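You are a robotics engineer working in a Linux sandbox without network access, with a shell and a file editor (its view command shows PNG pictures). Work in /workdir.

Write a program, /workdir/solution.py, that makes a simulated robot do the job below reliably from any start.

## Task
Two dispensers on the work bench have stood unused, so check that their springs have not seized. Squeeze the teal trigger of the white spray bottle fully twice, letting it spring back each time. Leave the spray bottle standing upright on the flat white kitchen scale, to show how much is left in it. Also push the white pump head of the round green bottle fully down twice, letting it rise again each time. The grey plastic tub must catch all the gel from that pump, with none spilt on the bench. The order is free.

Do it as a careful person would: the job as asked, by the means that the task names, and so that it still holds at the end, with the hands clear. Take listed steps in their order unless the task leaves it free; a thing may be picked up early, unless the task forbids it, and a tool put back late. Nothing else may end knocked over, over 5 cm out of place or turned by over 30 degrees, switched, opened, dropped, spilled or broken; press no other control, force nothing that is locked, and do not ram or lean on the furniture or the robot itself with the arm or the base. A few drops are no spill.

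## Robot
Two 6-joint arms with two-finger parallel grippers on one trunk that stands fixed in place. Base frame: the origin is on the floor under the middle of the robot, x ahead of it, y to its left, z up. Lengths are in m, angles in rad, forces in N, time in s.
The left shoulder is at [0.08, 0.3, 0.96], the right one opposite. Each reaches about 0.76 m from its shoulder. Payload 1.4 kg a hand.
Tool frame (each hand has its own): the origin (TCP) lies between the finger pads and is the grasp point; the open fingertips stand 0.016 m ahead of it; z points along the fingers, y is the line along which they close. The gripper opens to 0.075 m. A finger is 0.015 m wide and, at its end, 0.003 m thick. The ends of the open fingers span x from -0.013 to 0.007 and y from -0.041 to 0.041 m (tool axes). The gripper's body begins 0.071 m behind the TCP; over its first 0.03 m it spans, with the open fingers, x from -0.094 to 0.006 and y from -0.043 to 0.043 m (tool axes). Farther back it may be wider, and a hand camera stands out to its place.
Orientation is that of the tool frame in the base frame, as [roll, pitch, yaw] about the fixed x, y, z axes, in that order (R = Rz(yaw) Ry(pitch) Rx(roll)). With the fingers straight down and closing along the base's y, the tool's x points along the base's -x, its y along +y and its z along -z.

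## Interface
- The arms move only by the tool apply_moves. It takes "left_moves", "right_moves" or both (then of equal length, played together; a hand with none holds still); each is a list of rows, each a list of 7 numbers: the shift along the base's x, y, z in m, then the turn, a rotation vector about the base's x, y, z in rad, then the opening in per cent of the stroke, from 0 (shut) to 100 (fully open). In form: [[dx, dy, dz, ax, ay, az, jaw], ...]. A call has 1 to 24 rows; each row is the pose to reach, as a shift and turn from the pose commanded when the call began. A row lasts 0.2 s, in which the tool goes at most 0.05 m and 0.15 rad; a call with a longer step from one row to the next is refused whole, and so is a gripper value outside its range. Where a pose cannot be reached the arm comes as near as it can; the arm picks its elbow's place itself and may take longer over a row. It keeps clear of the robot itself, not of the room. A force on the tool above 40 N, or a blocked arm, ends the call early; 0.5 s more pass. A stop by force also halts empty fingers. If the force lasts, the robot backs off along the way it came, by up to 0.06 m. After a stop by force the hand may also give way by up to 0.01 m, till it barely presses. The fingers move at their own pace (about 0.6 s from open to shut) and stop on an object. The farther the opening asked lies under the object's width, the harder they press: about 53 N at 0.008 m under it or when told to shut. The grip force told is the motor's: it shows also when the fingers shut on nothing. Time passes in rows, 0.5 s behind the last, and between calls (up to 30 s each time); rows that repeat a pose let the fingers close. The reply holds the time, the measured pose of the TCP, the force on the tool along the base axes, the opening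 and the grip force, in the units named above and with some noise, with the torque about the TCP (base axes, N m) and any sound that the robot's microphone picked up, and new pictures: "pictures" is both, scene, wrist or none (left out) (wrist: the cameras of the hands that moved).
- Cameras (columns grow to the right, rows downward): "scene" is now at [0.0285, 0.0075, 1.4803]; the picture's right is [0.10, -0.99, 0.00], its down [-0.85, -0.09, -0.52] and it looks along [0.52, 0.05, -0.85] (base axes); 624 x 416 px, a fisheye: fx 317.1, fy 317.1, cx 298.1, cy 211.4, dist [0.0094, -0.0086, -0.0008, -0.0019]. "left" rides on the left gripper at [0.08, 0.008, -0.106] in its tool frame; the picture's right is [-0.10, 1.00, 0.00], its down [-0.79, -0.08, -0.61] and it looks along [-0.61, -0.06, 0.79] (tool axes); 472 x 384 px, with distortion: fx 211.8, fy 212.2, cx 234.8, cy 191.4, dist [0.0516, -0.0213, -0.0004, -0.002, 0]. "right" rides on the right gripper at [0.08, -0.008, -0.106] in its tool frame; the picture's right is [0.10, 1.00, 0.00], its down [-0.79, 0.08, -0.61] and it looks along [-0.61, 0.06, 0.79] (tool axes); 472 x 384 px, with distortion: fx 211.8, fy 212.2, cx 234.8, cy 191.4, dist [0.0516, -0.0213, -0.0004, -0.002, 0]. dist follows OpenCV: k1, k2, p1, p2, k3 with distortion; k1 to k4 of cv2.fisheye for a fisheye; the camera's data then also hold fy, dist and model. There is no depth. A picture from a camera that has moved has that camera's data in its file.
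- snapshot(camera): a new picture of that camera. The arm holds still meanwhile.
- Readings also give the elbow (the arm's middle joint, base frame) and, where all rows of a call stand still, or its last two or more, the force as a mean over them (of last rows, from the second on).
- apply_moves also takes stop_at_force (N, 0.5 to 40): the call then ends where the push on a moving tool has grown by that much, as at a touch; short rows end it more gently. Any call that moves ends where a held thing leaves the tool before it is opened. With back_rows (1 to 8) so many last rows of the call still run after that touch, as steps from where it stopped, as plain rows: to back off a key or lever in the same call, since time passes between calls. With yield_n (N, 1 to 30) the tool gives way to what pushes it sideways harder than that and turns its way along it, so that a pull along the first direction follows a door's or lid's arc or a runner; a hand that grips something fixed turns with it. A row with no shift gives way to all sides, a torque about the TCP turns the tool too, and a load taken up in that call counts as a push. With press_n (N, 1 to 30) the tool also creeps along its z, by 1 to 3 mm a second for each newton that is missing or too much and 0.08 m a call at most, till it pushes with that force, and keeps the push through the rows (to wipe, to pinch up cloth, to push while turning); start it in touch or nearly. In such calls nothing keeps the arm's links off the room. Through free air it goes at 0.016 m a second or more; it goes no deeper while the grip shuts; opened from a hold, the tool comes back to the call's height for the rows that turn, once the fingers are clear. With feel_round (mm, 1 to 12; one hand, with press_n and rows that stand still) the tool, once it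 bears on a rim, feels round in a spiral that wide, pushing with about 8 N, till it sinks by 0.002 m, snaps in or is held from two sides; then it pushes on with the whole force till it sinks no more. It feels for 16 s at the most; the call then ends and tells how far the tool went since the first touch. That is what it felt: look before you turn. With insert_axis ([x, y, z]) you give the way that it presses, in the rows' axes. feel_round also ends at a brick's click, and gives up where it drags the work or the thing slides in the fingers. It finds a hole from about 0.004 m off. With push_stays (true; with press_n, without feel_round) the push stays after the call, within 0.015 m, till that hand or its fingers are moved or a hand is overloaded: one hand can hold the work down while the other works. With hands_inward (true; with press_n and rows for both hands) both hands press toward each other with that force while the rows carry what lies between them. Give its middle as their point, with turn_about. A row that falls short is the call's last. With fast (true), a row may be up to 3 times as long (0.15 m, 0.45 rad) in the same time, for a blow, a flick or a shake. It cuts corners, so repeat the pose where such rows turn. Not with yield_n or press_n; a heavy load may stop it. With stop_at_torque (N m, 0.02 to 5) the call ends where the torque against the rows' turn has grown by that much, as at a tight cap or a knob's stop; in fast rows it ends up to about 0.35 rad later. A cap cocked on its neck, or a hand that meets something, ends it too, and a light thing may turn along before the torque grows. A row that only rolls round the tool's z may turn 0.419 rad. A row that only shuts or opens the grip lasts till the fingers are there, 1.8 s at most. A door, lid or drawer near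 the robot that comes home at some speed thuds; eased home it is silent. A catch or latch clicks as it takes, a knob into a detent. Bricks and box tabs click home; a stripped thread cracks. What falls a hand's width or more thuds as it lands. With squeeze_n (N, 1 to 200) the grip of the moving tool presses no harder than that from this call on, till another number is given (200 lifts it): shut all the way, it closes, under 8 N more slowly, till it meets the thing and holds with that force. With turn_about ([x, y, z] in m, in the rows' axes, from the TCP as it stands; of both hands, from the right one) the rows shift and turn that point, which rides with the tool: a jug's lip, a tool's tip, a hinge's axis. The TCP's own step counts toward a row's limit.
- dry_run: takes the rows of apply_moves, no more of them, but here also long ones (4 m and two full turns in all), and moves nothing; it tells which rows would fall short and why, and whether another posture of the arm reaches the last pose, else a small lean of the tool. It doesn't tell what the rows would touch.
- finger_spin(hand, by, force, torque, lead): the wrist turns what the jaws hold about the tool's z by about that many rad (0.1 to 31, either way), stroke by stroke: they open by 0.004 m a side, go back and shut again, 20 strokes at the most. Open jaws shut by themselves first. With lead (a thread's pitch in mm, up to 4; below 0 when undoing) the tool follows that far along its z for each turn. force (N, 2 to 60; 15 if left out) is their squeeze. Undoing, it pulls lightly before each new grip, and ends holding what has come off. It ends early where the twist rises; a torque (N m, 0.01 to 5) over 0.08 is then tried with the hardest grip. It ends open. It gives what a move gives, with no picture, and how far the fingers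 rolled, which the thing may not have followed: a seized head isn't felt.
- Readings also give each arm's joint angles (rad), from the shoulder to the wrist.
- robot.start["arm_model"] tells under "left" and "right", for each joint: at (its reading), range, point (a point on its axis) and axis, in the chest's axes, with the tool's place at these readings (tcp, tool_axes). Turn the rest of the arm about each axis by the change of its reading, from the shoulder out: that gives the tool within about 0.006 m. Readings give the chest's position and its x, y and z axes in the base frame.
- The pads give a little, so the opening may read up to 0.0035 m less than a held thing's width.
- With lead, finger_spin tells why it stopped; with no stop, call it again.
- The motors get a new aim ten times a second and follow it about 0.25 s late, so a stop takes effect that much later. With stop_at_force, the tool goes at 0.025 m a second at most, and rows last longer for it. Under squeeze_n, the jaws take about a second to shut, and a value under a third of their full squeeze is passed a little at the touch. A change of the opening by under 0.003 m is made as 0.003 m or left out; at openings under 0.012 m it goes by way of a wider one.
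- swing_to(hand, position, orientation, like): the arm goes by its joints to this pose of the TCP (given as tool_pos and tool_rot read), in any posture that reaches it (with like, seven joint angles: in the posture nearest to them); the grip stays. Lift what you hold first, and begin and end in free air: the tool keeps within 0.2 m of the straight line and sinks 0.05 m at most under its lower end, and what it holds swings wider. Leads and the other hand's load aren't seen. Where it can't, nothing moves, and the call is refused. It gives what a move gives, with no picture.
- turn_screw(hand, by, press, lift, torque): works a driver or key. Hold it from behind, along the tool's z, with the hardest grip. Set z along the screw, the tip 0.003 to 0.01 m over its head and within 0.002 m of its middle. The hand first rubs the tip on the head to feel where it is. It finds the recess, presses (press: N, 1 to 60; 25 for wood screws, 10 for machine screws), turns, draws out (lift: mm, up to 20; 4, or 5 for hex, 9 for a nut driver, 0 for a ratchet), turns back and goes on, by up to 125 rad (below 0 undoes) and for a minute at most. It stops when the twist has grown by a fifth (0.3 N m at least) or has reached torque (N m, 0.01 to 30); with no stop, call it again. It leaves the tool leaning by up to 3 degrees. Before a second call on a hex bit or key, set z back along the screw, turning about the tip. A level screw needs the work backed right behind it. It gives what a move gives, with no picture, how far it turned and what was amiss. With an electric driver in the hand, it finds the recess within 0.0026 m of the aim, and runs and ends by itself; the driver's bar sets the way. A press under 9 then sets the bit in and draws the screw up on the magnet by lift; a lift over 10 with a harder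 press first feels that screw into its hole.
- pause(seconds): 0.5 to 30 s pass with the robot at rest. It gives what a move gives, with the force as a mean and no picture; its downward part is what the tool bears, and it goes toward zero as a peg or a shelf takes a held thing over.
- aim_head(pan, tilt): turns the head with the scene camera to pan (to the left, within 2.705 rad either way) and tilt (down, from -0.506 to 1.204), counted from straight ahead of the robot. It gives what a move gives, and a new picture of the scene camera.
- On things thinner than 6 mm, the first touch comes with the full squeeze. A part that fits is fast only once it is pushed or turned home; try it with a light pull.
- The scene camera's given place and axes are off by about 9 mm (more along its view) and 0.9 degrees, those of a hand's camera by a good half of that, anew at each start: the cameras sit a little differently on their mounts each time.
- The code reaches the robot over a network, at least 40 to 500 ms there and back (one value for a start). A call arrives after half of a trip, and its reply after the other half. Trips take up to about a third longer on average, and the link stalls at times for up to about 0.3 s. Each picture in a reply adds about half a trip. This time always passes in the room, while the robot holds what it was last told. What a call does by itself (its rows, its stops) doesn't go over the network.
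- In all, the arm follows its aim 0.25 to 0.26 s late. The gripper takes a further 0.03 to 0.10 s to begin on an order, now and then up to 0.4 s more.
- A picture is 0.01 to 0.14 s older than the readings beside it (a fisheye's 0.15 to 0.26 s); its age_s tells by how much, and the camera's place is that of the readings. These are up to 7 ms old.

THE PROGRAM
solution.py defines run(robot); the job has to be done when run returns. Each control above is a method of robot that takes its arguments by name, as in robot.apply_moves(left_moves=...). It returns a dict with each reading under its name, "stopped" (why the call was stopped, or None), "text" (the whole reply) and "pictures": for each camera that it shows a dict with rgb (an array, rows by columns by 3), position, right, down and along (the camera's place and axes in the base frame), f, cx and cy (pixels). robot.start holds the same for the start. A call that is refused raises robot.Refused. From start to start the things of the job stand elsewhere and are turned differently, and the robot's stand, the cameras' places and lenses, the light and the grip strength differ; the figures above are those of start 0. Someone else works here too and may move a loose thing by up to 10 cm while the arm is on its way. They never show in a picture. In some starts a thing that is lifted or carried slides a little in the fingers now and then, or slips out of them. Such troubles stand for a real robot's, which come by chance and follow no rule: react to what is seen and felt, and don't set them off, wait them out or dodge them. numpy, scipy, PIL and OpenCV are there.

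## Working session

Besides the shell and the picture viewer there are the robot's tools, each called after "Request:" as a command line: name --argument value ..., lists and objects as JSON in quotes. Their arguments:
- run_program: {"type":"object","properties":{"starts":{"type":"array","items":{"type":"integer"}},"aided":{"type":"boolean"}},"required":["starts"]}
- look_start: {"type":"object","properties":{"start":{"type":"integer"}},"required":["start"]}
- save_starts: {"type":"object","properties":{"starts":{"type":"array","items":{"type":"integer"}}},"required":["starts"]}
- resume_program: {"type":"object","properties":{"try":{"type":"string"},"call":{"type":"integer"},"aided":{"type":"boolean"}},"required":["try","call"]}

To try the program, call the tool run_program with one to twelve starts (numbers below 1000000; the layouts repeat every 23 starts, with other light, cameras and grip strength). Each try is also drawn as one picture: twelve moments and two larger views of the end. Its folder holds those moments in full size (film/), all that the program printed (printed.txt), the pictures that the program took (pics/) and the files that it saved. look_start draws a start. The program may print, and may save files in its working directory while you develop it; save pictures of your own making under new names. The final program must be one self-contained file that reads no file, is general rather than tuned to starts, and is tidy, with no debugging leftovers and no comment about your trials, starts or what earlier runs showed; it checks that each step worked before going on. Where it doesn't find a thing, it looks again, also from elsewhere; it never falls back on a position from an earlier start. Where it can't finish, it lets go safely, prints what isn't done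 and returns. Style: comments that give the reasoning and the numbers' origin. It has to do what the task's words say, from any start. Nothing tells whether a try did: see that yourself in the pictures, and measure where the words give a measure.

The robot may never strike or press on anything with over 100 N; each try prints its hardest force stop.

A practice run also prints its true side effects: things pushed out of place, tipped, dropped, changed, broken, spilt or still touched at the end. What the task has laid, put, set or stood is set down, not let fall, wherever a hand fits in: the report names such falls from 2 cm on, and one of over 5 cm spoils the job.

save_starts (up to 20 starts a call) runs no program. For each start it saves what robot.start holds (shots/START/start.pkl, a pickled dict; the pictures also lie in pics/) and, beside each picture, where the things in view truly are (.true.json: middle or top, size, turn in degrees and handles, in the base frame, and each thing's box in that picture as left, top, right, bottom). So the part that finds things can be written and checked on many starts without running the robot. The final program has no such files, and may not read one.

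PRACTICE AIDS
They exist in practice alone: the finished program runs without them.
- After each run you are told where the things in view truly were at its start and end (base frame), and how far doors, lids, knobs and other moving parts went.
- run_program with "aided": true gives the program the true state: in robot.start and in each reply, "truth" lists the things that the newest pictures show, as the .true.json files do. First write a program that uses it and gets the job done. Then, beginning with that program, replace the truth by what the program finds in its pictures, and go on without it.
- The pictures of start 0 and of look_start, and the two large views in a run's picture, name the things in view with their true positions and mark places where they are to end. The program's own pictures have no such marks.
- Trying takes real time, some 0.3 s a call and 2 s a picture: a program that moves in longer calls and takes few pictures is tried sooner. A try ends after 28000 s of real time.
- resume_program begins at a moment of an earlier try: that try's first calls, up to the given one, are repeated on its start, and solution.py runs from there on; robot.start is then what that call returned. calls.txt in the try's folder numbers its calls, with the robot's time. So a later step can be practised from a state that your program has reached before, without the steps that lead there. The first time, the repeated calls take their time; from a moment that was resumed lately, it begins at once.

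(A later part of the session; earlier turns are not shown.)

```bash
cd /workdir && ls && wc -l src/* && cat build.sh && cat src/0_head.py
```

```text
__pycache__
build.sh
dev
m.png
m2.png
pics
runs
shots
solution.py
src
start0
sum.py
tmp
tr.sh
tr2.sh
   52 src/0_head.py
  116 src/1_models.py
  216 src/2_vision.py
  191 src/3_arm.py
  499 src/4_job.py
 1074 total
cd /workdir; cat src/[0-9]_*.py > solution.py; [ -n "$1" ] && cat dev/dbg.py >> solution.py; [ "$1" = i ] && { echo "LEGS=$2" >> solution.py; cat dev/inject.py >> solution.py; }; python -m py_compile solution.py
"""Pump the gel bottle twice, stand the spray bottle on the scale and squeeze its trigger twice.

Every thing is a small solid model whose outline is fitted to the pictures. The scene camera finds
the things to about a centimetre. The arms' readings are off by as much again, so each contact is
made from the hand's own camera, which sees the thing and the fingers in the same picture.
Lengths are in m and angles in rad, except in the models, which are drawn in mm.
"""
from itertools import islice

import cv2
import numpy as np
from scipy.ndimage import gaussian_filter1d
from scipy.spatial import ConvexHull
from scipy.spatial.transform import Rotation

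UP = np.array([0.0, 0.0, 1.0])
LEVEL = np.array([[0.0, 0, 1], [0, 1, 0], [-1, 0, 0]])  # tool axes: fingers ahead, camera underneath


class Setback(Exception):
    """A step did not go as it should; the hand withdraws and the things are looked for anew."""


def turn(vector):
    return Rotation.from_rotvec(vector).as_matrix()


def turn_y(angle):
    return turn([0, angle, 0])


def turn_z(angle):
    return turn([0, 0, angle])


def rotation_vector(matrix):
    return Rotation.from_matrix(matrix).as_rotvec()


def pointing(heading, dip=0.0, roll=0.0):
    """Tool axes for fingers that point along a heading, dipped below level and rolled."""
    return turn_z(heading) @ turn_y(dip) @ LEVEL @ turn_z(roll)


def wrap(angle):
    return (angle + np.pi) % (2 * np.pi) - np.pi


def ramp(value, low, high):
    return np.clip((value - low) / (high - low), 0, 1)
```

```bash
cd /workdir && cat src/3_*.py
```

```text
# ---------------------------------------------------------------- the arms

# Links and joint ranges as in robot.start["arm_model"]: swing, shoulder, elbow, wrist bend, yaw, roll.
UPPER, FORE, WRIST, CROOK = 0.264, 0.2523, 0.074, 0.2405
TOOL = np.array([0.044, 0, 0.1664])  # from the wrist to the TCP, in tool axes
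LOW = np.array([-1.5, -1.536, 0.035, -1.536, -1.536, -2.059])
HIGH = np.array([1.5, 2.059, 3.054, 1.536, 1.536, 2.059])
STIFFNESS = np.array([80, 80, 80, 10, 10, 10.0])  # N m per rad, from the joints' lag under a known push
FRICTION = np.array([3.5, 7, 7, 7, 6, 3.5]) / 1000  # rad by which each joint stops short


class Arm:
    """One arm, steered by its joints.

    The joints are springs, so a load or a push is made by aiming each joint past its goal by just
    the angle that it will give way. `aim` is what was last commanded, `joints` what was reached.
    """

    def __init__(self, robot, side):
        self.robot, self.side = robot, side
        self.outward = 1 if side == "left" else -1
        self.shoulder = np.array([0.06, 0.3 * self.outward, 0.96])
        self.jaw, self.load, self.parked, self.heard = 100, 0.0, True, ""
        self.read(robot.start)
        self.forget()
        view = View(robot.start["pictures"][side])
        self.camera = self.axes.T @ view.axes, self.axes.T @ (view.eye - self.place)
        self.mount, self.mount_match = np.zeros(3), 0.0

    def forward(self, joints):
        swing, shoulder, elbow, bend, yaw, roll = joints
        fore, dip = shoulder + elbow - CROOK, shoulder + elbow + bend - np.pi / 2
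        out = 0.02 + UPPER * np.sin(shoulder) + FORE * np.sin(fore) + WRIST * np.cos(dip)
        up = UPPER * np.cos(shoulder) + FORE * np.cos(fore) - WRIST * np.sin(dip)
        axes = turn_z(swing) @ turn_y(dip) @ turn_z(yaw) @ LEVEL @ turn_z(roll)
        return self.shoulder + turn_z(swing) @ [out, 0, up] + axes @ TOOL, axes

    def inverse(self, place, axes):
        x, y, z = place - axes @ TOOL - self.shoulder
        swing = np.arctan2(y, x)
        along = turn_z(-swing) @ axes[:, 2]
        yaw, dip = np.arcsin(np.clip(along[1], -1, 1)), np.arctan2(-along[2], along[0])
        out, up = np.hypot(x, y) - 0.02 - WRIST * np.cos(dip), z + WRIST * np.sin(dip)
        fold = np.arccos(np.clip((out ** 2 + up ** 2 - UPPER ** 2 - FORE ** 2) / (2 * UPPER * FORE), -1, 1))
        shoulder = np.arctan2(out, up) - np.arctan2(FORE * np.sin(fold), UPPER + FORE * np.cos(fold))
        rest = (turn_z(swing) @ turn_y(dip) @ turn_z(yaw) @ LEVEL).T @ axes
        bend = dip + np.pi / 2 - shoulder - fold - CROOK
        return np.array([swing, shoulder, fold + CROOK, bend, yaw, np.arctan2(rest[1, 0], rest[0, 0])])

    def room(self, place, axes):
        """The angle left to the nearest joint limit, or to an all but straight elbow."""
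        joints = self.inverse(place, axes)
        return min((joints - LOW).min(), (HIGH - joints).min(), joints[2] - CROOK - 0.3)

    def eased(self, place, axes):
        """The pose with the hand turned about the vertical by as little as leaves the joints room."""
        turns = [turn_z(angle) @ axes for angle in sorted(np.arange(-0.6, 0.61, 0.05), key=abs)]
        return place, max(turns, key=lambda turned: min(self.room(place, turned), 0.18))

    def crosswise(self, place):
        """The heading at which a level hand lies 1.2 rad across the forearm, pointing inward.

        The wrist bears about 1.7 N m. Across the forearm a load's lever on it is 0.13 m, not 0.24 m.
        """
        x, y = (place - self.shoulder)[:2]
        return np.arctan2(y, x) + self.outward * (np.arcsin(TOOL[2] * np.sin(1.2) / np.hypot(x, y)) - 1.2)

    def give(self, joints):
        """How far each joint gives way for each newton that the hand bears upward."""
        height = self.forward(joints)[0][2]
        return np.array([self.forward(joints + step)[0][2] - height for step in 1e-5 * np.eye(6)]) / 1e-5 / STIFFNESS

    def lag(self):
        """How far the tool stands from its commanded place."""
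        return np.linalg.norm(self.forward(self.aim)[0] - self.place)

    def read(self, reply):
        self.place = np.array(reply[self.side + "_tool_pos"])
        self.axes = Rotation.from_euler("xyz", reply[self.side + "_tool_rot"]).as_matrix()
        self.joints = self.inverse(self.place, self.axes)
        self.gap = reply[self.side + "_finger_gap"]

    def forget(self):
        """Takes the place of the arm for the commanded one, as the robot does after a stop."""
        self.aim, self.bias = self.joints.copy(), np.zeros(6)

    def play(self, aims, pace=0.03, jaws=None):
        """Commands these joint angles in turn, the tool going at most `pace` a row.

        `jaws` gives an opening for each aim; the last one stays.
        """
        path, openings, self.parked = [self.aim], [], False
        for aim, jaw in zip(np.clip(aims, LOW + 0.01, HIGH - 0.01), jaws or [self.jaw] * len(aims)):
            (p0, r0), (p1, r1) = self.forward(path[-1]), self.forward(aim)
            swept = max(np.linalg.norm(rotation_vector(r1 @ r0.T)), np.abs(aim - path[-1]).max())
            count = int(np.ceil(max(np.linalg.norm(p1 - p0) / pace, swept / 0.1, 1)))
            path += list(np.linspace(path[-1], aim, count + 1)[1:])
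            openings += [jaw] * count
        self.jaw = openings[-1]
        for first in range(0, len(openings), 24):
            (p0, r0), *poses = map(self.forward, path[first:first + 25])
            rows = [[*map(float, p - p0), *map(float, rotation_vector(r @ r0.T)), jaw]
                    for (p, r), jaw in zip(poses, openings[first:])]
            reply = self.robot.apply_moves(**{self.side + "_moves": rows})
            self.read(reply)
            self.heard += str(reply.get("heard", ""))
            if reply["stopped"]:
                self.forget()
                raise Setback(f"the {self.side} arm was stopped: {reply['stopped']}")
            self.aim = path[first + len(rows)]

    def follow(self, poses, pace=0.03):
        """Moves through free air, and learns from what is left over at the end."""
        aims, goal = [], self.joints
        for pose in poses:
            last, goal = goal, self.inverse(*pose)
            aims.append(goal + self.bias + FRICTION * np.tanh((goal - last) / 0.004) + self.load * self.give(goal))
        self.play(aims, pace)
        error = goal - self.joints
        if self.load:
            give = self.give(goal)
            extra = (poses[-1][0][2] - self.place[2]) / (give ** 2 @ STIFFNESS)
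            self.load = np.clip(self.load + 0.8 * extra, 1, 14)
            error -= extra * give
        self.bias += 0.6 * error / max(1, np.abs(error).max() / 0.06)  # a large one may be an obstacle's doing

    def reach(self, place, axes, pace=0.03, way=()):
        """Goes to a pose, by way of others, and once more corrects what friction has left."""
        if self.room(place, axes) < -0.1:
            raise Setback(f"a place is out of the {self.side} arm's reach")
        self.follow([*way, (place, axes)], pace)
        if np.linalg.norm(self.place - place) > 0.0015:
            self.follow([(place, axes)], pace)

    def relax(self):
        """Stops pushing or pulling: commands the place where the arm is."""
        self.load = 0.0
        self.play([self.joints + self.bias], pace=0.015)

    def set_jaw(self, opening, shift=np.zeros(3)):
        """Moves the fingers gently, and the hand with them by a small shift."""
        step = self.inverse(self.place + shift, self.axes) - self.inverse(self.place, self.axes)
        shares = (0.25, 0.5, 0.75, 1, 1, 1)
        self.play([self.aim + share * step for share in shares],
                  jaws=[self.jaw + share * (opening - self.jaw) for share in shares])

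    def look(self):
        """A picture of the hand's camera, placed rightly with respect to the fingers."""
        view = View(self.robot.snapshot(camera=self.side)["pictures"][self.side])
        self.axes = view.axes @ self.camera[0].T
        self.place = view.eye - self.axes @ self.camera[1]
        view.eye -= self.axes @ self.mount
        view.screens = [(part, self.axes, self.place) for part in fingers(self.gap).parts + [PALM]]
        return view

    def calibrate(self):
        """Finds how far the camera sits off its stated place (about 5 mm) from the fingers' outline."""
        view = self.look()
        view.eye, view.axes = self.axes.T @ (view.eye - self.place) + self.mount, self.axes.T @ view.axes
        view.screens = [(PALM, np.eye(3), 0.02 * UP)]  # also over the fingers' roots, which are no plain wedges
        pose, match = track(view, fingers(self.gap), np.zeros(7), [0.005] * 3 + [0] * 4, 36)
        if match > max(self.mount_match, 0.5):
            self.mount, self.mount_match = pose[:3], match

    def sight(self, model, prior, first=False, moving=False):
        """The thing's pose as this hand sees it, in the frame of this arm's readings."""
        view = self.look()
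        # Against the scene camera the readings may be 3 cm and 7 degrees off; between two sights, little.
        wide = [0.02, 0.02, 0.02, 0.1, 0.06, 0.06, moving]
        narrow = [0.005, 0.005, 0.005, 0.06, 0.015, 0.015, moving]
        pose, match = track(view, model, prior, wide if first else narrow, 56 if first else 24)
        freed, freed_match = track(view, model, pose, wide, 24)
        if freed_match > match + 0.08:  # the thing is not where it was
            pose, match = freed, freed_match
        if match < 0.4:  # white on white, about half of the outline still shows
            raise Setback(f"the {self.side} hand does not see the {model.name} where it was")
        return pose

    def solids(self):
        """Rough shapes of hand and arm, for what they hide from the scene camera."""
        swing, shoulder = self.joints[:2]
        elbow = self.shoulder + turn_z(swing) @ [0.02 + UPPER * np.sin(shoulder), 0, UPPER * np.cos(shoulder)]
        wrist = self.place - self.axes @ TOOL
        bend = wrist - WRIST * turn_z(swing) @ turn_y(self.joints[1:4].sum() - np.pi / 2)[:, 0]
        ball = np.array(rings((-45, 25), (0, 50), (45, 25), count=8))
        links = [Part("arm", np.vstack([ball + 1000 * a, ball + 1000 * b]))
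                 for a, b in ((self.shoulder, elbow), (elbow, bend), (bend, wrist), (wrist, wrist + 0.06 * self.axes[:, 2]))]
        return ([(part, np.eye(3), np.zeros(3)) for part in links]
                + [(part, self.axes, self.place) for part in fingers(self.gap).parts + [PALM]])
```

```bash
cd /workdir && cat src/4_*.py
```

```text
# ---------------------------------------------------------------- the job

BENCH, TUB_FLOOR = 0.86, 0.004
YAW = np.eye(7)[3]  # a pose's change for a turn of 1 rad
# For each thing: height of its foot, its telling colour and that patch's size, least match of a true fit.
WANTED = {SPRAY: (BENCH, "teal", 0.04, 0.65), PUMP: (BENCH + TUB_FLOOR, "green", 0.08, 0.6),
          SCALE: (BENCH, "white", 0.17, 0.75), TUB: (BENCH, "grey", 0.3, 0.6)}
PAN = np.array([0.018, 0, 0.018])  # middle of the scale's weighing area, clear of display and key
TARE_KEY = np.array([rings((19, radius), at=(-86, -55)) for radius in (5, 15)]) / 1000  # on it and round it
OUTLET = np.array([0.113, 0, 0.163])  # of the pump's spout
PUMP_TOP = 0.185
NECK = np.array([0, 0, 0.190])  # the fingers fit between the shoulder at 183 mm and the collar at 210 mm
# Half way between the collar's back and the trigger's front. The fingers' upper edge slants; pointing
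# up a little, it passes under the head's tail and still lays the flat of the pad on the trigger's knee.
TRIGGER_GRIP, TRIGGER_DIP = np.array([0.014, 0, 0.203]), -0.1
FLEX = 0.0004  # m per N by which the links bend beyond what the readings show


def lean_of(pose):
    return turn([pose[4], pose[5], 0])


def spot(model, pose, point):
    axes, foot = model.frame(pose)
    return foot + point @ axes.T


def within(model, pose, place):
    """A place in a thing's own frame."""
    axes, foot = model.frame(pose)
    return (place - foot) @ axes


def backed(pose, distance):
    place, axes = pose
    return place - distance * axes[:, 2], axes


def right_way_round(view, scale, before):
    """The scale's pose with its dark key at the right end; where that is hidden, turned as before.

    None if neither tells: without the key, a pale folded cloth looks just the same.
    """
    def keyed(way):  # the key is about half as bright as the top
        key, top = np.median(sample(view.rgb.mean(2), view.project(spot(SCALE, way, TARE_KEY))), axis=1)
        return key < 0.8 * top and top > 120

    ways = scale, scale + np.pi * YAW
    if keyed(ways[0]) != keyed(ways[1]):
        return max(ways, key=keyed)
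    return None if before is None else max(ways, key=lambda way: np.cos(way[3] - before[3]))


def slid_or(fit, view, before):
    """The best of a given fit of the spray bottle and of those where it has slid and swung in the fingers."""
    loose = [0.02, 0.02, 0.02, 0.15, 0.08, 0.08, 0]
    fit = best([fit, track(view, SPRAY, before - np.r_[0.03 * UP, np.zeros(4)], loose, 24)])
    steps = np.diag([0, 0, 0, 0.25, 0.12, 0.12, 0])[3:6]  # in yaw and lean, twice what a fit pulls in
    for _ in range(2):
        fit = best([fit] + [track(view, SPRAY, fit[0] + step, loose, 14) for step in (*steps, *-steps)])
    return fit


def on_scale(bottle, scale):
    """Upright, with its whole foot (93 mm long) on the weighing area (140 mm wide)."""
    foot = within(SCALE, scale, spot(SPRAY, bottle, np.zeros(3))) - PAN
    return np.abs(foot[:2]).max() < 0.023 and np.hypot(*(bottle - scale)[4:6]) < 0.08


def ground_under(bottle, scale):
    """How high above the bench the bottle would stand if let down; None over the scale's edge."""
    foot = np.array([(0, 0, 0)] + rings((0, 50, 28))) / 1000
    inside = (np.array([0.109, 0.0845]) - np.abs(within(SCALE, scale, spot(SPRAY, bottle, foot))[:, :2])).min(1)
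    return SCALE.height if inside[0] > 0.025 else 0.0 if inside.max() < 0 else None


def over_tub(pump, tub):
    """How far inside the tub's walls the gel will fall."""
    return (np.array([0.146, 0.167]) - np.abs(within(TUB, tub, spot(PUMP, pump, OUTLET))[:2])).min()


class Job:
    def __init__(self, robot):
        self.robot = robot
        self.left, self.right = Arm(robot, "left"), Arm(robot, "right")
        self.strokes = []  # of the pump: how deep each went, as a share of its travel
        self.squeezes = 0
        self.weighed = False
        self.opening = 100  # with which the left hand went round the spray bottle, and comes away again
        self.neck_level = None  # height of the left hand at the neck of the bottle that it has set down
        self.tried = []  # headings from which the spray bottle's neck was approached in vain
        self.seen = {}  # latest pose of each thing by the scene camera
        self.eye = None  # where that camera was

    # ------------------------------------------------------------ looking

    def prepare(self, arm):
        """Lifts a hand straight up (it may hang inside the tub) and calibrates its camera."""
        arm.reach(np.r_[arm.place[:2], max(arm.place[2], 1.0)], pointing(0, 1.4))
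        arm.calibrate()
        self.park(arm)
        if arm.mount_match < 0.8:  # a dark background hides the black fingers; here it is another one
            arm.calibrate()

    def travel(self, arm, place, axes):
        """A long move with all joints turning evenly, but drawn back where that would sweep the spray bottle."""
        def near(place, axes):  # the nozzle stands out by 57 mm, the open fingers by 44 mm
            hand = np.linspace(place, place - 0.15 * axes[:, 2], 6)
            return SPRAY in self.seen and np.linalg.norm((hand - self.seen[SPRAY][:3])[:, :2], axis=1).min() < 0.14

        way = []
        for joints in np.linspace(arm.joints, arm.inverse(place, axes), 10)[1:-1]:
            drawn = [backed(arm.forward(joints), distance) for distance in np.arange(0, 0.2, 0.005)]
            way.append(next((pose for pose in drawn if not near(*pose)), drawn[-1]))
        arm.reach(place, axes, way=way)

    def park(self, arm, aside=0.33):
        """Near the robot and high, where the hand hides nothing on the bench."""
        self.travel(arm, np.array([0.36, aside * arm.outward, 1.13]), pointing(0, 0.5))
        if np.abs(arm.aim - arm.joints).max() > 0.04:  # more than friction: a stop has shifted the command
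            arm.forget()
        arm.parked = True

    def look(self, *models):
        """Takes a scene picture and returns those of the things that it shows."""
        view = View(self.robot.snapshot(camera="scene")["pictures"]["scene"])
        view.screens = self.left.solids() + self.right.solids()
        found, self.eye = {}, view.eye
        for model in models:  # tall things first, as they hide the flat ones
            base, colour, size, least = WANTED[model]
            before, pose, match = self.seen.get(model), None, 0.0

            def likely(pose):
                if before is not None:  # someone may have moved it by 10 cm
                    return np.linalg.norm((pose - before)[:2]) < 0.14
                return model is not SCALE or right_way_round(view, pose, None) is not None

            if before is not None:
                pose, match = track(view, model, before, [0.015, 0.015, 0.012, 0.1, 0.04, 0.04, 0], 14)
            if match < least + 0.15:
                other = search(view, model, base, colour, size, likely)
                if model is SPRAY and before is not None:
                    other = slid_or(other, view, before)
                if other[1] > match + 0.08:  # only a clearly better fit shows that the thing has moved
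                    pose, match = other
            if match > least:
                if model is SCALE:
                    pose = right_way_round(view, pose, before)
                found[model] = self.seen[model] = pose
                view.screens += model.solids(pose)
        return found

    def survey(self, *models):
        """Finds the things, if need be with the hands moved aside, the head turned, and anywhere on the bench."""
        found = {}
        for pan, tilt, aside in ((0, 0.8, None), (0, 0.8, 0.48), (0.4, 0.8, None), (-0.4, 0.8, None), (0, 1.05, None)):
            if aside:
                self.park(self.left, aside)
                self.park(self.right, aside)
            self.robot.aim_head(pan=pan, tilt=tilt)
            found.update(self.look(*models))
            if len(found) == len(models):
                return [found[model] for model in models]
            if aside:  # no hand hides it, so where it last stood tells nothing
                for model in set(models) - set(found):
                    self.seen.pop(model, None)
        raise Setback("cannot find the " + " and the ".join(model.name for model in models if model not in found))

    def ranged(self, model, other, height):
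        """A thing's pose, moved along the line of sight till its foot is this high above another's.

        Its size in the picture tells its distance only within 2 cm, too little to compare two things.
        """
        pose = self.seen[model]
        ray = pose[:3] - self.eye
        rise = height - within(other, self.seen[other], spot(model, pose, np.zeros(3)))[2]
        return pose + np.r_[ray * rise / ray[2], np.zeros(4)]

    def line_up(self, arm, model, pose, target, tolerance, moving=False):
        """Moves to target(pose) and looks, till the hand is where it should be by what it sees."""
        for _ in range(3):
            arm.reach(*arm.eased(*target(pose)), pace=0.02)
            before, pose = pose, arm.sight(model, pose, moving=moving)
            if np.linalg.norm(pose[:3] - before[:3]) > 0.02:
                raise Setback(f"the {model.name} has moved")
            if np.linalg.norm(target(pose)[0] - arm.place) < tolerance:
                break
        if np.linalg.norm(target(pose)[0] - arm.place) > tolerance + 0.003:
            raise Setback(f"the {arm.side} hand does not come in line with the {model.name}")
        return pose

    # ------------------------------------------------------------ the pump

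    def pump(self):
        """Presses the head with the side of the shut fingers, from the right.

        Fingers that point down would fold the weak wrist; lying level and turned well across the
        forearm they load it least, and their camera sees the stem.
        """
        arm = self.right
        pose, _ = self.survey(PUMP, TUB)
        top = spot(PUMP, pose, PUMP_TOP * UP)
        # The last heading is the stiffest; the joint room that is kept covers the errors of the readings.
        headings = [h for h in np.radians(np.arange(-20, 100)) if arm.room(top, pointing(h, roll=np.pi / 2)) > 0.11]
        if not headings:
            raise Setback("the pump is out of reach")

        def touch(pose, above=0.0):
            # The flat part of the lower finger's side has its middle 3 mm beside, 5 mm under and 4 mm ahead of the TCP.
            axes = lean_of(pose) @ pointing(headings[-1], roll=np.pi / 2)
            return spot(PUMP, pose, (PUMP_TOP + above) * UP) + axes @ [0.003, 0.005, -0.004], axes

        arm.jaw = 0
        self.travel(arm, *arm.eased(*backed(touch(pose, 0.065), 0.04)))
        pose = arm.sight(PUMP, pose, first=True)
        pose = self.line_up(arm, PUMP, pose, lambda p: touch(p, 0.025), 0.003, moving=True)
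        while len(self.strokes) < 2:
            if len(self.look(PUMP, TUB)) < 2 or over_tub(self.ranged(PUMP, TUB, TUB_FLOOR), self.seen[TUB]) < 0.012:
                raise Setback("the spout is not seen to be over the tub")
            self.press(pose, touch(pose))
            arm.play([arm.inverse(*touch(pose, 0.03)) + arm.bias], pace=0.02)
            if arm.lag() > 0.016:  # more than sag and friction: a stop has shifted the command
                arm.forget()
            arm.jaw = 0
            pose = self.line_up(arm, PUMP, pose, lambda p: touch(p, 0.025), 0.003, moving=True)
            if pose[6] > 0.2:
                self.robot.pause(seconds=3)
                if arm.sight(PUMP, pose, moving=True)[6] > 0.2:
                    raise Setback("the pump head does not rise again")

    def press(self, pose, touch):
        """One stroke, in stages, watching the stem and pushing no harder than it takes."""
        arm, force, depths, blocked = self.right, 12, [0.0], False

        def push():
            goal = arm.inverse(touch[0] - (0.013 * min(force / 20, 1) + 0.0003 * force) * UP, touch[1])
            arm.play([goal + arm.bias - force * arm.give(goal)] * 3, pace=0.02)
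            level = arm.place[2]
            depths.append(arm.sight(PUMP, pose - np.r_[FLEX * force * UP, np.zeros(4)], moving=True)[6])
            if arm.place[2] > level + 0.006:  # between two calls, a blocked arm gives up without a word
                arm.forget()
                raise Setback("the right arm was blocked and has given up its push")

        push()
        if depths[-1] < 0.12:
            raise Setback("the finger has missed the pump head")
        try:
            for lag in (0.114, 0.132):  # at about 0.14 m the arm counts as blocked
                if depths[-1] < 0.94:  # the spring's force grows a little less than the depth does
                    spare = (lag - arm.lag()) / (arm.give(arm.joints) ** 2 @ STIFFNESS)
                    force = min(force / max(depths) + 1, force + spare, 29)
                    push()
            # The picture tells the depth within 0.8 mm; one more push from that near reaches the stop.
            while min(depths[-2:]) < 0.94 and arm.lag() < 0.137 and arm.jaw < 48:
                arm.jaw += 12  # drives the lower finger on by 4.5 mm, while friction holds the joints
                push()
        except Setback as setback:  # the push is over, but it may have gone deep enough
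            print("setback:", setback)
            blocked = "blocked" in str(setback)  # by the head's stop, even if no picture has shown it yet
        if max(depths) < 0.8 and not blocked:
            raise Setback("the pump head did not go all the way down")
        self.strokes.append(max(depths))  # the dose is out: a further stroke would be one too many

    # ------------------------------------------------------------ the spray bottle

    def spray_step(self):
        """Does what is next for the spray bottle, or confirms that it stands on the scale, squeezed."""
        bottle, scale = self.survey(SPRAY, SCALE)
        raised = self.ranged(SPRAY, SCALE, SCALE.height)
        if ground_under(raised, scale):
            bottle = self.seen[SPRAY] = raised
        self.weighed = on_scale(bottle, scale)
        if self.weighed and self.squeezes >= 2:
            return
        ease, angle = self.trigger_side(bottle)
        ready, self.weighed = self.weighed and ease > 0.05, False
        if ready:
            self.squeeze(bottle, angle)
        else:
            self.weigh(bottle, ground_under(bottle, scale) or 0.0)

    def ease_of(self, place, heading, dip=0.0):
        """Joint room of the left arm over the last 4 cm to a grip, less if its camera nears the tub."""
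        pose = place, pointing(heading, dip)
        ease = min(self.left.room(*pose), self.left.room(*backed(pose, 0.04)), 0.3)
        if TUB in self.seen:
            for distance in (0.1, 0.18):  # the camera hangs as low as the rim
                beside = (np.abs(within(TUB, self.seen[TUB], backed(pose, distance)[0])[:2]) - [0.153, 0.174]).max()
                ease = min(ease, 8 * (beside - 0.02))
        return ease

    def trigger_side(self, bottle):
        """The ease of squeezing from the better side, and that side's angle from the nozzle."""
        grip = spot(SPRAY, bottle, TRIGGER_GRIP)
        return max((self.ease_of(grip, bottle[3] + side, TRIGGER_DIP), side) for side in (-np.pi / 2, np.pi / 2))

    def close_in(self, pose, point, angle, dip, opening, tolerance):
        """Brings the open left hand round a point of the spray bottle, at an angle from the nozzle."""
        arm = self.left

        def target(pose, back=0.0, dip=dip):
            return backed((spot(SPRAY, pose, point), lean_of(pose) @ pointing(pose[3] + angle, dip)), back)

        arm.jaw = self.opening = opening
        self.travel(arm, *arm.eased(*target(pose, 0.125, 0.25)))  # dipped, as the camera looks upward
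        pose = arm.sight(SPRAY, pose, first=True)
        pose = self.line_up(arm, SPRAY, pose, lambda p: target(p, 0.075, 0.08 + dip / 2), 0.006)
        pose = self.line_up(arm, SPRAY, pose, lambda p: target(p, 0.04), tolerance)
        return self.line_up(arm, SPRAY, pose, target, tolerance), target

    def grasp(self, bottle):
        """Shuts the left hand on the neck, from behind, in front or a side."""
        arm, neck = self.left, spot(SPRAY, bottle, NECK)

        def merit(angle):
            heading, skew = bottle[3] + angle, abs(wrap(4 * angle)) / 4
            repeats = sum(abs(wrap(heading - old)) < 0.4 for old in self.tried)
            return (self.ease_of(neck, heading) - 0.5 * skew - 0.1 * repeats
                    - 0.1 * abs(wrap(heading - arm.crosswise(neck))))

        angle = max((k * np.pi / 2 + skew for k in range(4) for skew in np.linspace(-0.3, 0.3, 9)), key=merit)
        if self.ease_of(neck, bottle[3] + angle) < -0.15:
            raise Setback("the spray bottle is out of reach")
        self.tried.append(bottle[3] + angle)
        # From the side, one finger has to pass between neck and trigger: 50 mm leave 11 mm each way.
        self.close_in(bottle, NECK, angle, 0.0, 66 if abs(np.sin(angle)) > 0.7 else 100, 0.003)
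        arm.set_jaw(0)
        if not 0.022 < arm.gap < 0.037:  # the neck is 27 mm thick, the collar 31 mm
            raise Setback("the fingers have not shut on the bottle's neck")
        self.tried.pop()

    def carry(self, shift=np.zeros(3), tilt=np.zeros(3), turned=None):
        """Moves the held bottle in a straight line and notes where it should be."""
        arm = self.left
        place, axes = arm.place, arm.axes
        if turned is None:  # so that the hand ends crosswise
            turned = wrap(arm.crosswise(place + shift) - np.arctan2(axes[1, 2], axes[0, 2]))
        shares = np.linspace(0, 1, int(max(np.linalg.norm(shift) / 0.015, abs(turned) / 0.07)) + 2)[1:]
        way = [(place + share * shift, turn_z(share * turned) @ turn(share * tilt) @ axes) for share in shares]
        arm.follow(way, pace=0.02)
        if arm.load and np.linalg.norm(arm.place - way[-1][0]) > 0.003:
            arm.reach(*way[-1], pace=0.012)
        self.seen[SPRAY] = self.seen[SPRAY] + np.r_[arm.place - place, turned, tilt[:2], 0]

    def sinking(self, gap):
        """Looks at the held bottle and tells how far it has slid down since the fingers had this gap."""
        expected = self.seen[SPRAY][:3]
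        if SPRAY not in self.look(SPRAY, SCALE):  # in one picture, so that the camera's own error drops out
            return 0.025 * (abs(self.left.gap - gap) > 0.0012)  # the fingers have left the neck for the collar
        ray, expected = self.seen[SPRAY][:3] - self.eye, expected - self.eye
        sunk = expected[2] - ray[2] * (ray[:2] @ expected[:2]) / (ray[:2] @ ray[:2])
        return sunk if sunk > 0.007 else 0.0  # up to 5 mm come from the errors of the readings

    def weigh(self, bottle, ground):
        """Takes the bottle by its neck and stands it on the scale, in short legs and low all the way."""
        arm = self.left
        hover = np.array([0.006, 0.003, 0.016])  # relieved of the weight, the hand draws back by some mm
        self.grasp(bottle)
        free_bias, height, slid = arm.bias.copy(), ground, 0.0
        weight = 7.0  # a first guess; the arm's sag tells the rest
        self.carry()  # turned while it still stands, as the straight wrist cannot lift it
        self.look(SPRAY, SCALE)
        level = arm.place[2] - height  # of the hand, with the bottle's foot on the bench
        try:
            for _ in range(20):
                bottle, scale = self.ranged(SPRAY, SCALE, height), self.seen[SCALE]
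                self.seen[SPRAY], ground = bottle, ground_under(bottle, scale)
                if slid > 0.012 and ground is not None:  # across the scale's edge it could not stand
                    raise Setback("the spray bottle slides in the fingers")
                shift = spot(SCALE, scale, PAN + NECK + hover) - spot(SPRAY, bottle, NECK)
                tilt, way = np.r_[(scale - bottle)[4:6], 0], np.linalg.norm(shift[:2])
                if way < 0.008 and np.linalg.norm(tilt) < 0.04:
                    break
                shift[:2] *= 0 if shift[2] > 0.008 else min(0.05 / way, 1)
                arm.load, gap = weight, arm.gap
                self.carry(shift, tilt)
                if arm.gap < 0.012:
                    raise Setback("the spray bottle has slipped out of the fingers")
                weight = max(arm.load, 0.9 * weight)  # the load falls off if the foot comes to rest
                slid += self.sinking(gap)
                height = arm.place[2] - FLEX * arm.load - level - slid
        finally:
            self.set_down(max(height - (ground or 0.0), 0.0), free_bias)
            if arm.gap > 0.012:
                self.neck_level = level + (ground or 0.0)
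                self.straighten()
        if self.squeezes < 2:
            self.present_trigger()

    def set_down(self, drop, free_bias):
        """Lowers the hand and then stops bearing the weight: the soft joints do the rest."""
        arm = self.left
        if arm.gap > 0.012:  # not if it has slipped out
            goal = arm.inverse(arm.place - (drop + FLEX * arm.load) * UP, arm.axes)
            arm.play([goal + arm.bias + 0.7 * arm.load * arm.give(goal), goal + free_bias, goal + free_bias], pace=0.01)
            self.seen[SPRAY] = self.seen[SPRAY] - np.r_[drop * UP, np.zeros(4)]
        arm.bias = free_bias
        arm.relax()

    def straighten(self):
        """Rights the bottle about its foot if it has swung in the fingers; let go, it might topple."""
        for _ in range(3):
            if SPRAY not in self.look(SPRAY, SCALE):
                break
            tilt = np.r_[(self.seen[SCALE] - self.seen[SPRAY])[4:6], 0]
            if np.linalg.norm(tilt) < 0.06:
                break
            self.carry(np.cross(tilt, SPRAY.height * UP), tilt, turned=0.0)
            self.left.relax()

    def present_trigger(self):
        """Turns the standing bottle by the least angle that lets the hand squeeze it, give or take 0.1 rad."""
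        arm = self.left

        def merit(angle):
            ease = min(self.trigger_side(self.seen[SPRAY] + (angle + slack) * YAW)[0] for slack in (-0.1, 0.1))
            return min(ease, arm.room(arm.place, turn_z(angle) @ arm.axes), 0.12) - 0.02 * abs(angle)

        self.carry(turned=max(np.linspace(-1.6, 1.6, 65), key=merit))
        arm.relax()

    def squeeze(self, bottle, angle):
        """Squeezes the trigger against the collar, from the side."""
        arm = self.left
        point = TRIGGER_GRIP - 0.002 * turn_z(angle)[:, 0]  # any deeper, and the finger would brush the tail
        pose, target = self.close_in(bottle, point, angle, TRIGGER_DIP, 100, 0.0022)
        while self.squeezes < 2:
            if np.linalg.norm(rotation_vector(target(pose)[1] @ arm.axes.T)) > 0.15:
                raise Setback("the fingers are askew to the trigger")
            # Collar and trigger span 61 mm at rest and 51 mm at the stop, so their middle moves back by 5 mm.
            # The openings are 48, 44 and 40 mm: harder only as needed, lest the trigger be spun off the pad.
            follow, arm.heard = -0.005 * SPRAY.frame(pose)[0][:, 0], ""
            try:
                arm.set_jaw(64, follow)
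                for jaw in (59, 53):
                    if "click" not in arm.heard:
                        arm.set_jaw(jaw)
            except Setback as setback:  # the squeeze is over, but it may have gone all the way
                print("setback:", setback)
            try:
                full = "click" in arm.heard or arm.gap < 0.055 and arm.sight(SPRAY, pose, moving=True)[6] > 0.85
                self.squeezes += full
            finally:
                arm.set_jaw(100, -follow)
            pose = arm.sight(SPRAY, pose, moving=True)
            if not full:
                raise Setback("the trigger did not go all the way")
            if pose[6] > 0.4:
                raise Setback("the trigger does not spring back")
            if self.squeezes < 2:
                pose = self.line_up(arm, SPRAY, np.r_[pose[:6], 0], target, 0.0022)

    # ------------------------------------------------------------ leaving

    def withdraw(self, arm):
        """Lets go, takes the hand out the way it came, and parks it."""
        if arm is self.right:
            arm.relax()
            arm.follow([arm.eased(*backed((arm.place + 0.05 * UP, arm.axes), 0.03))])
        else:
            # After a slide the fingers lie right under the bottle's head and would hook it: back to the neck first.
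            level, self.neck_level = self.neck_level or arm.place[2], None
            if arm.jaw < self.opening:
                arm.jaw = min(arm.gap / 0.00075, self.opening)
                arm.set_jaw(self.opening, (level - arm.place[2]) * UP)
            if abs(level - arm.place[2]) > 0.006:
                arm.reach(np.r_[arm.place[:2], level], arm.axes, pace=0.01)
            arm.follow([arm.eased(*backed((arm.place, arm.axes), d)) for d in (0.03, 0.06, 0.09)], pace=0.02)
        self.park(arm)

    def attempt(self, step, arm):
        """Runs a step and leaves the hand clear, however the step went."""
        def leave():
            if not arm.parked:
                self.withdraw(arm)

        for action in (step, leave, leave):  # once more if the hand is stopped on its way out
            try:
                action()
            except (Setback, self.robot.Refused) as setback:
                print("setback:", setback)


def run(robot):
    job = Job(robot)
    for arm in (job.left, job.right):
        job.attempt(lambda: job.prepare(arm), arm)
    # Each attempt looks first and takes up the work where it stands; the spare ones are for setbacks.
    for _ in range(5):
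        if len(job.strokes) < 2:
            job.attempt(job.pump, job.right)
    for _ in range(12):
        if not (job.weighed and job.squeezes >= 2):
            job.attempt(job.spray_step, job.left)
    pumps = sum(depth > 0.92 for depth in job.strokes)  # at the stop, the picture tells 0.93 or more
    undone = [text for text, done in ((f"the pump was seen fully down {pumps} of 2 times", pumps >= 2),
                                      (f"the trigger was squeezed {job.squeezes} of 2 times", job.squeezes >= 2),
                                      ("the spray bottle was not seen on the scale", job.weighed)) if not done]
    print("not done: " + "; ".join(undone) if undone else "done")
```

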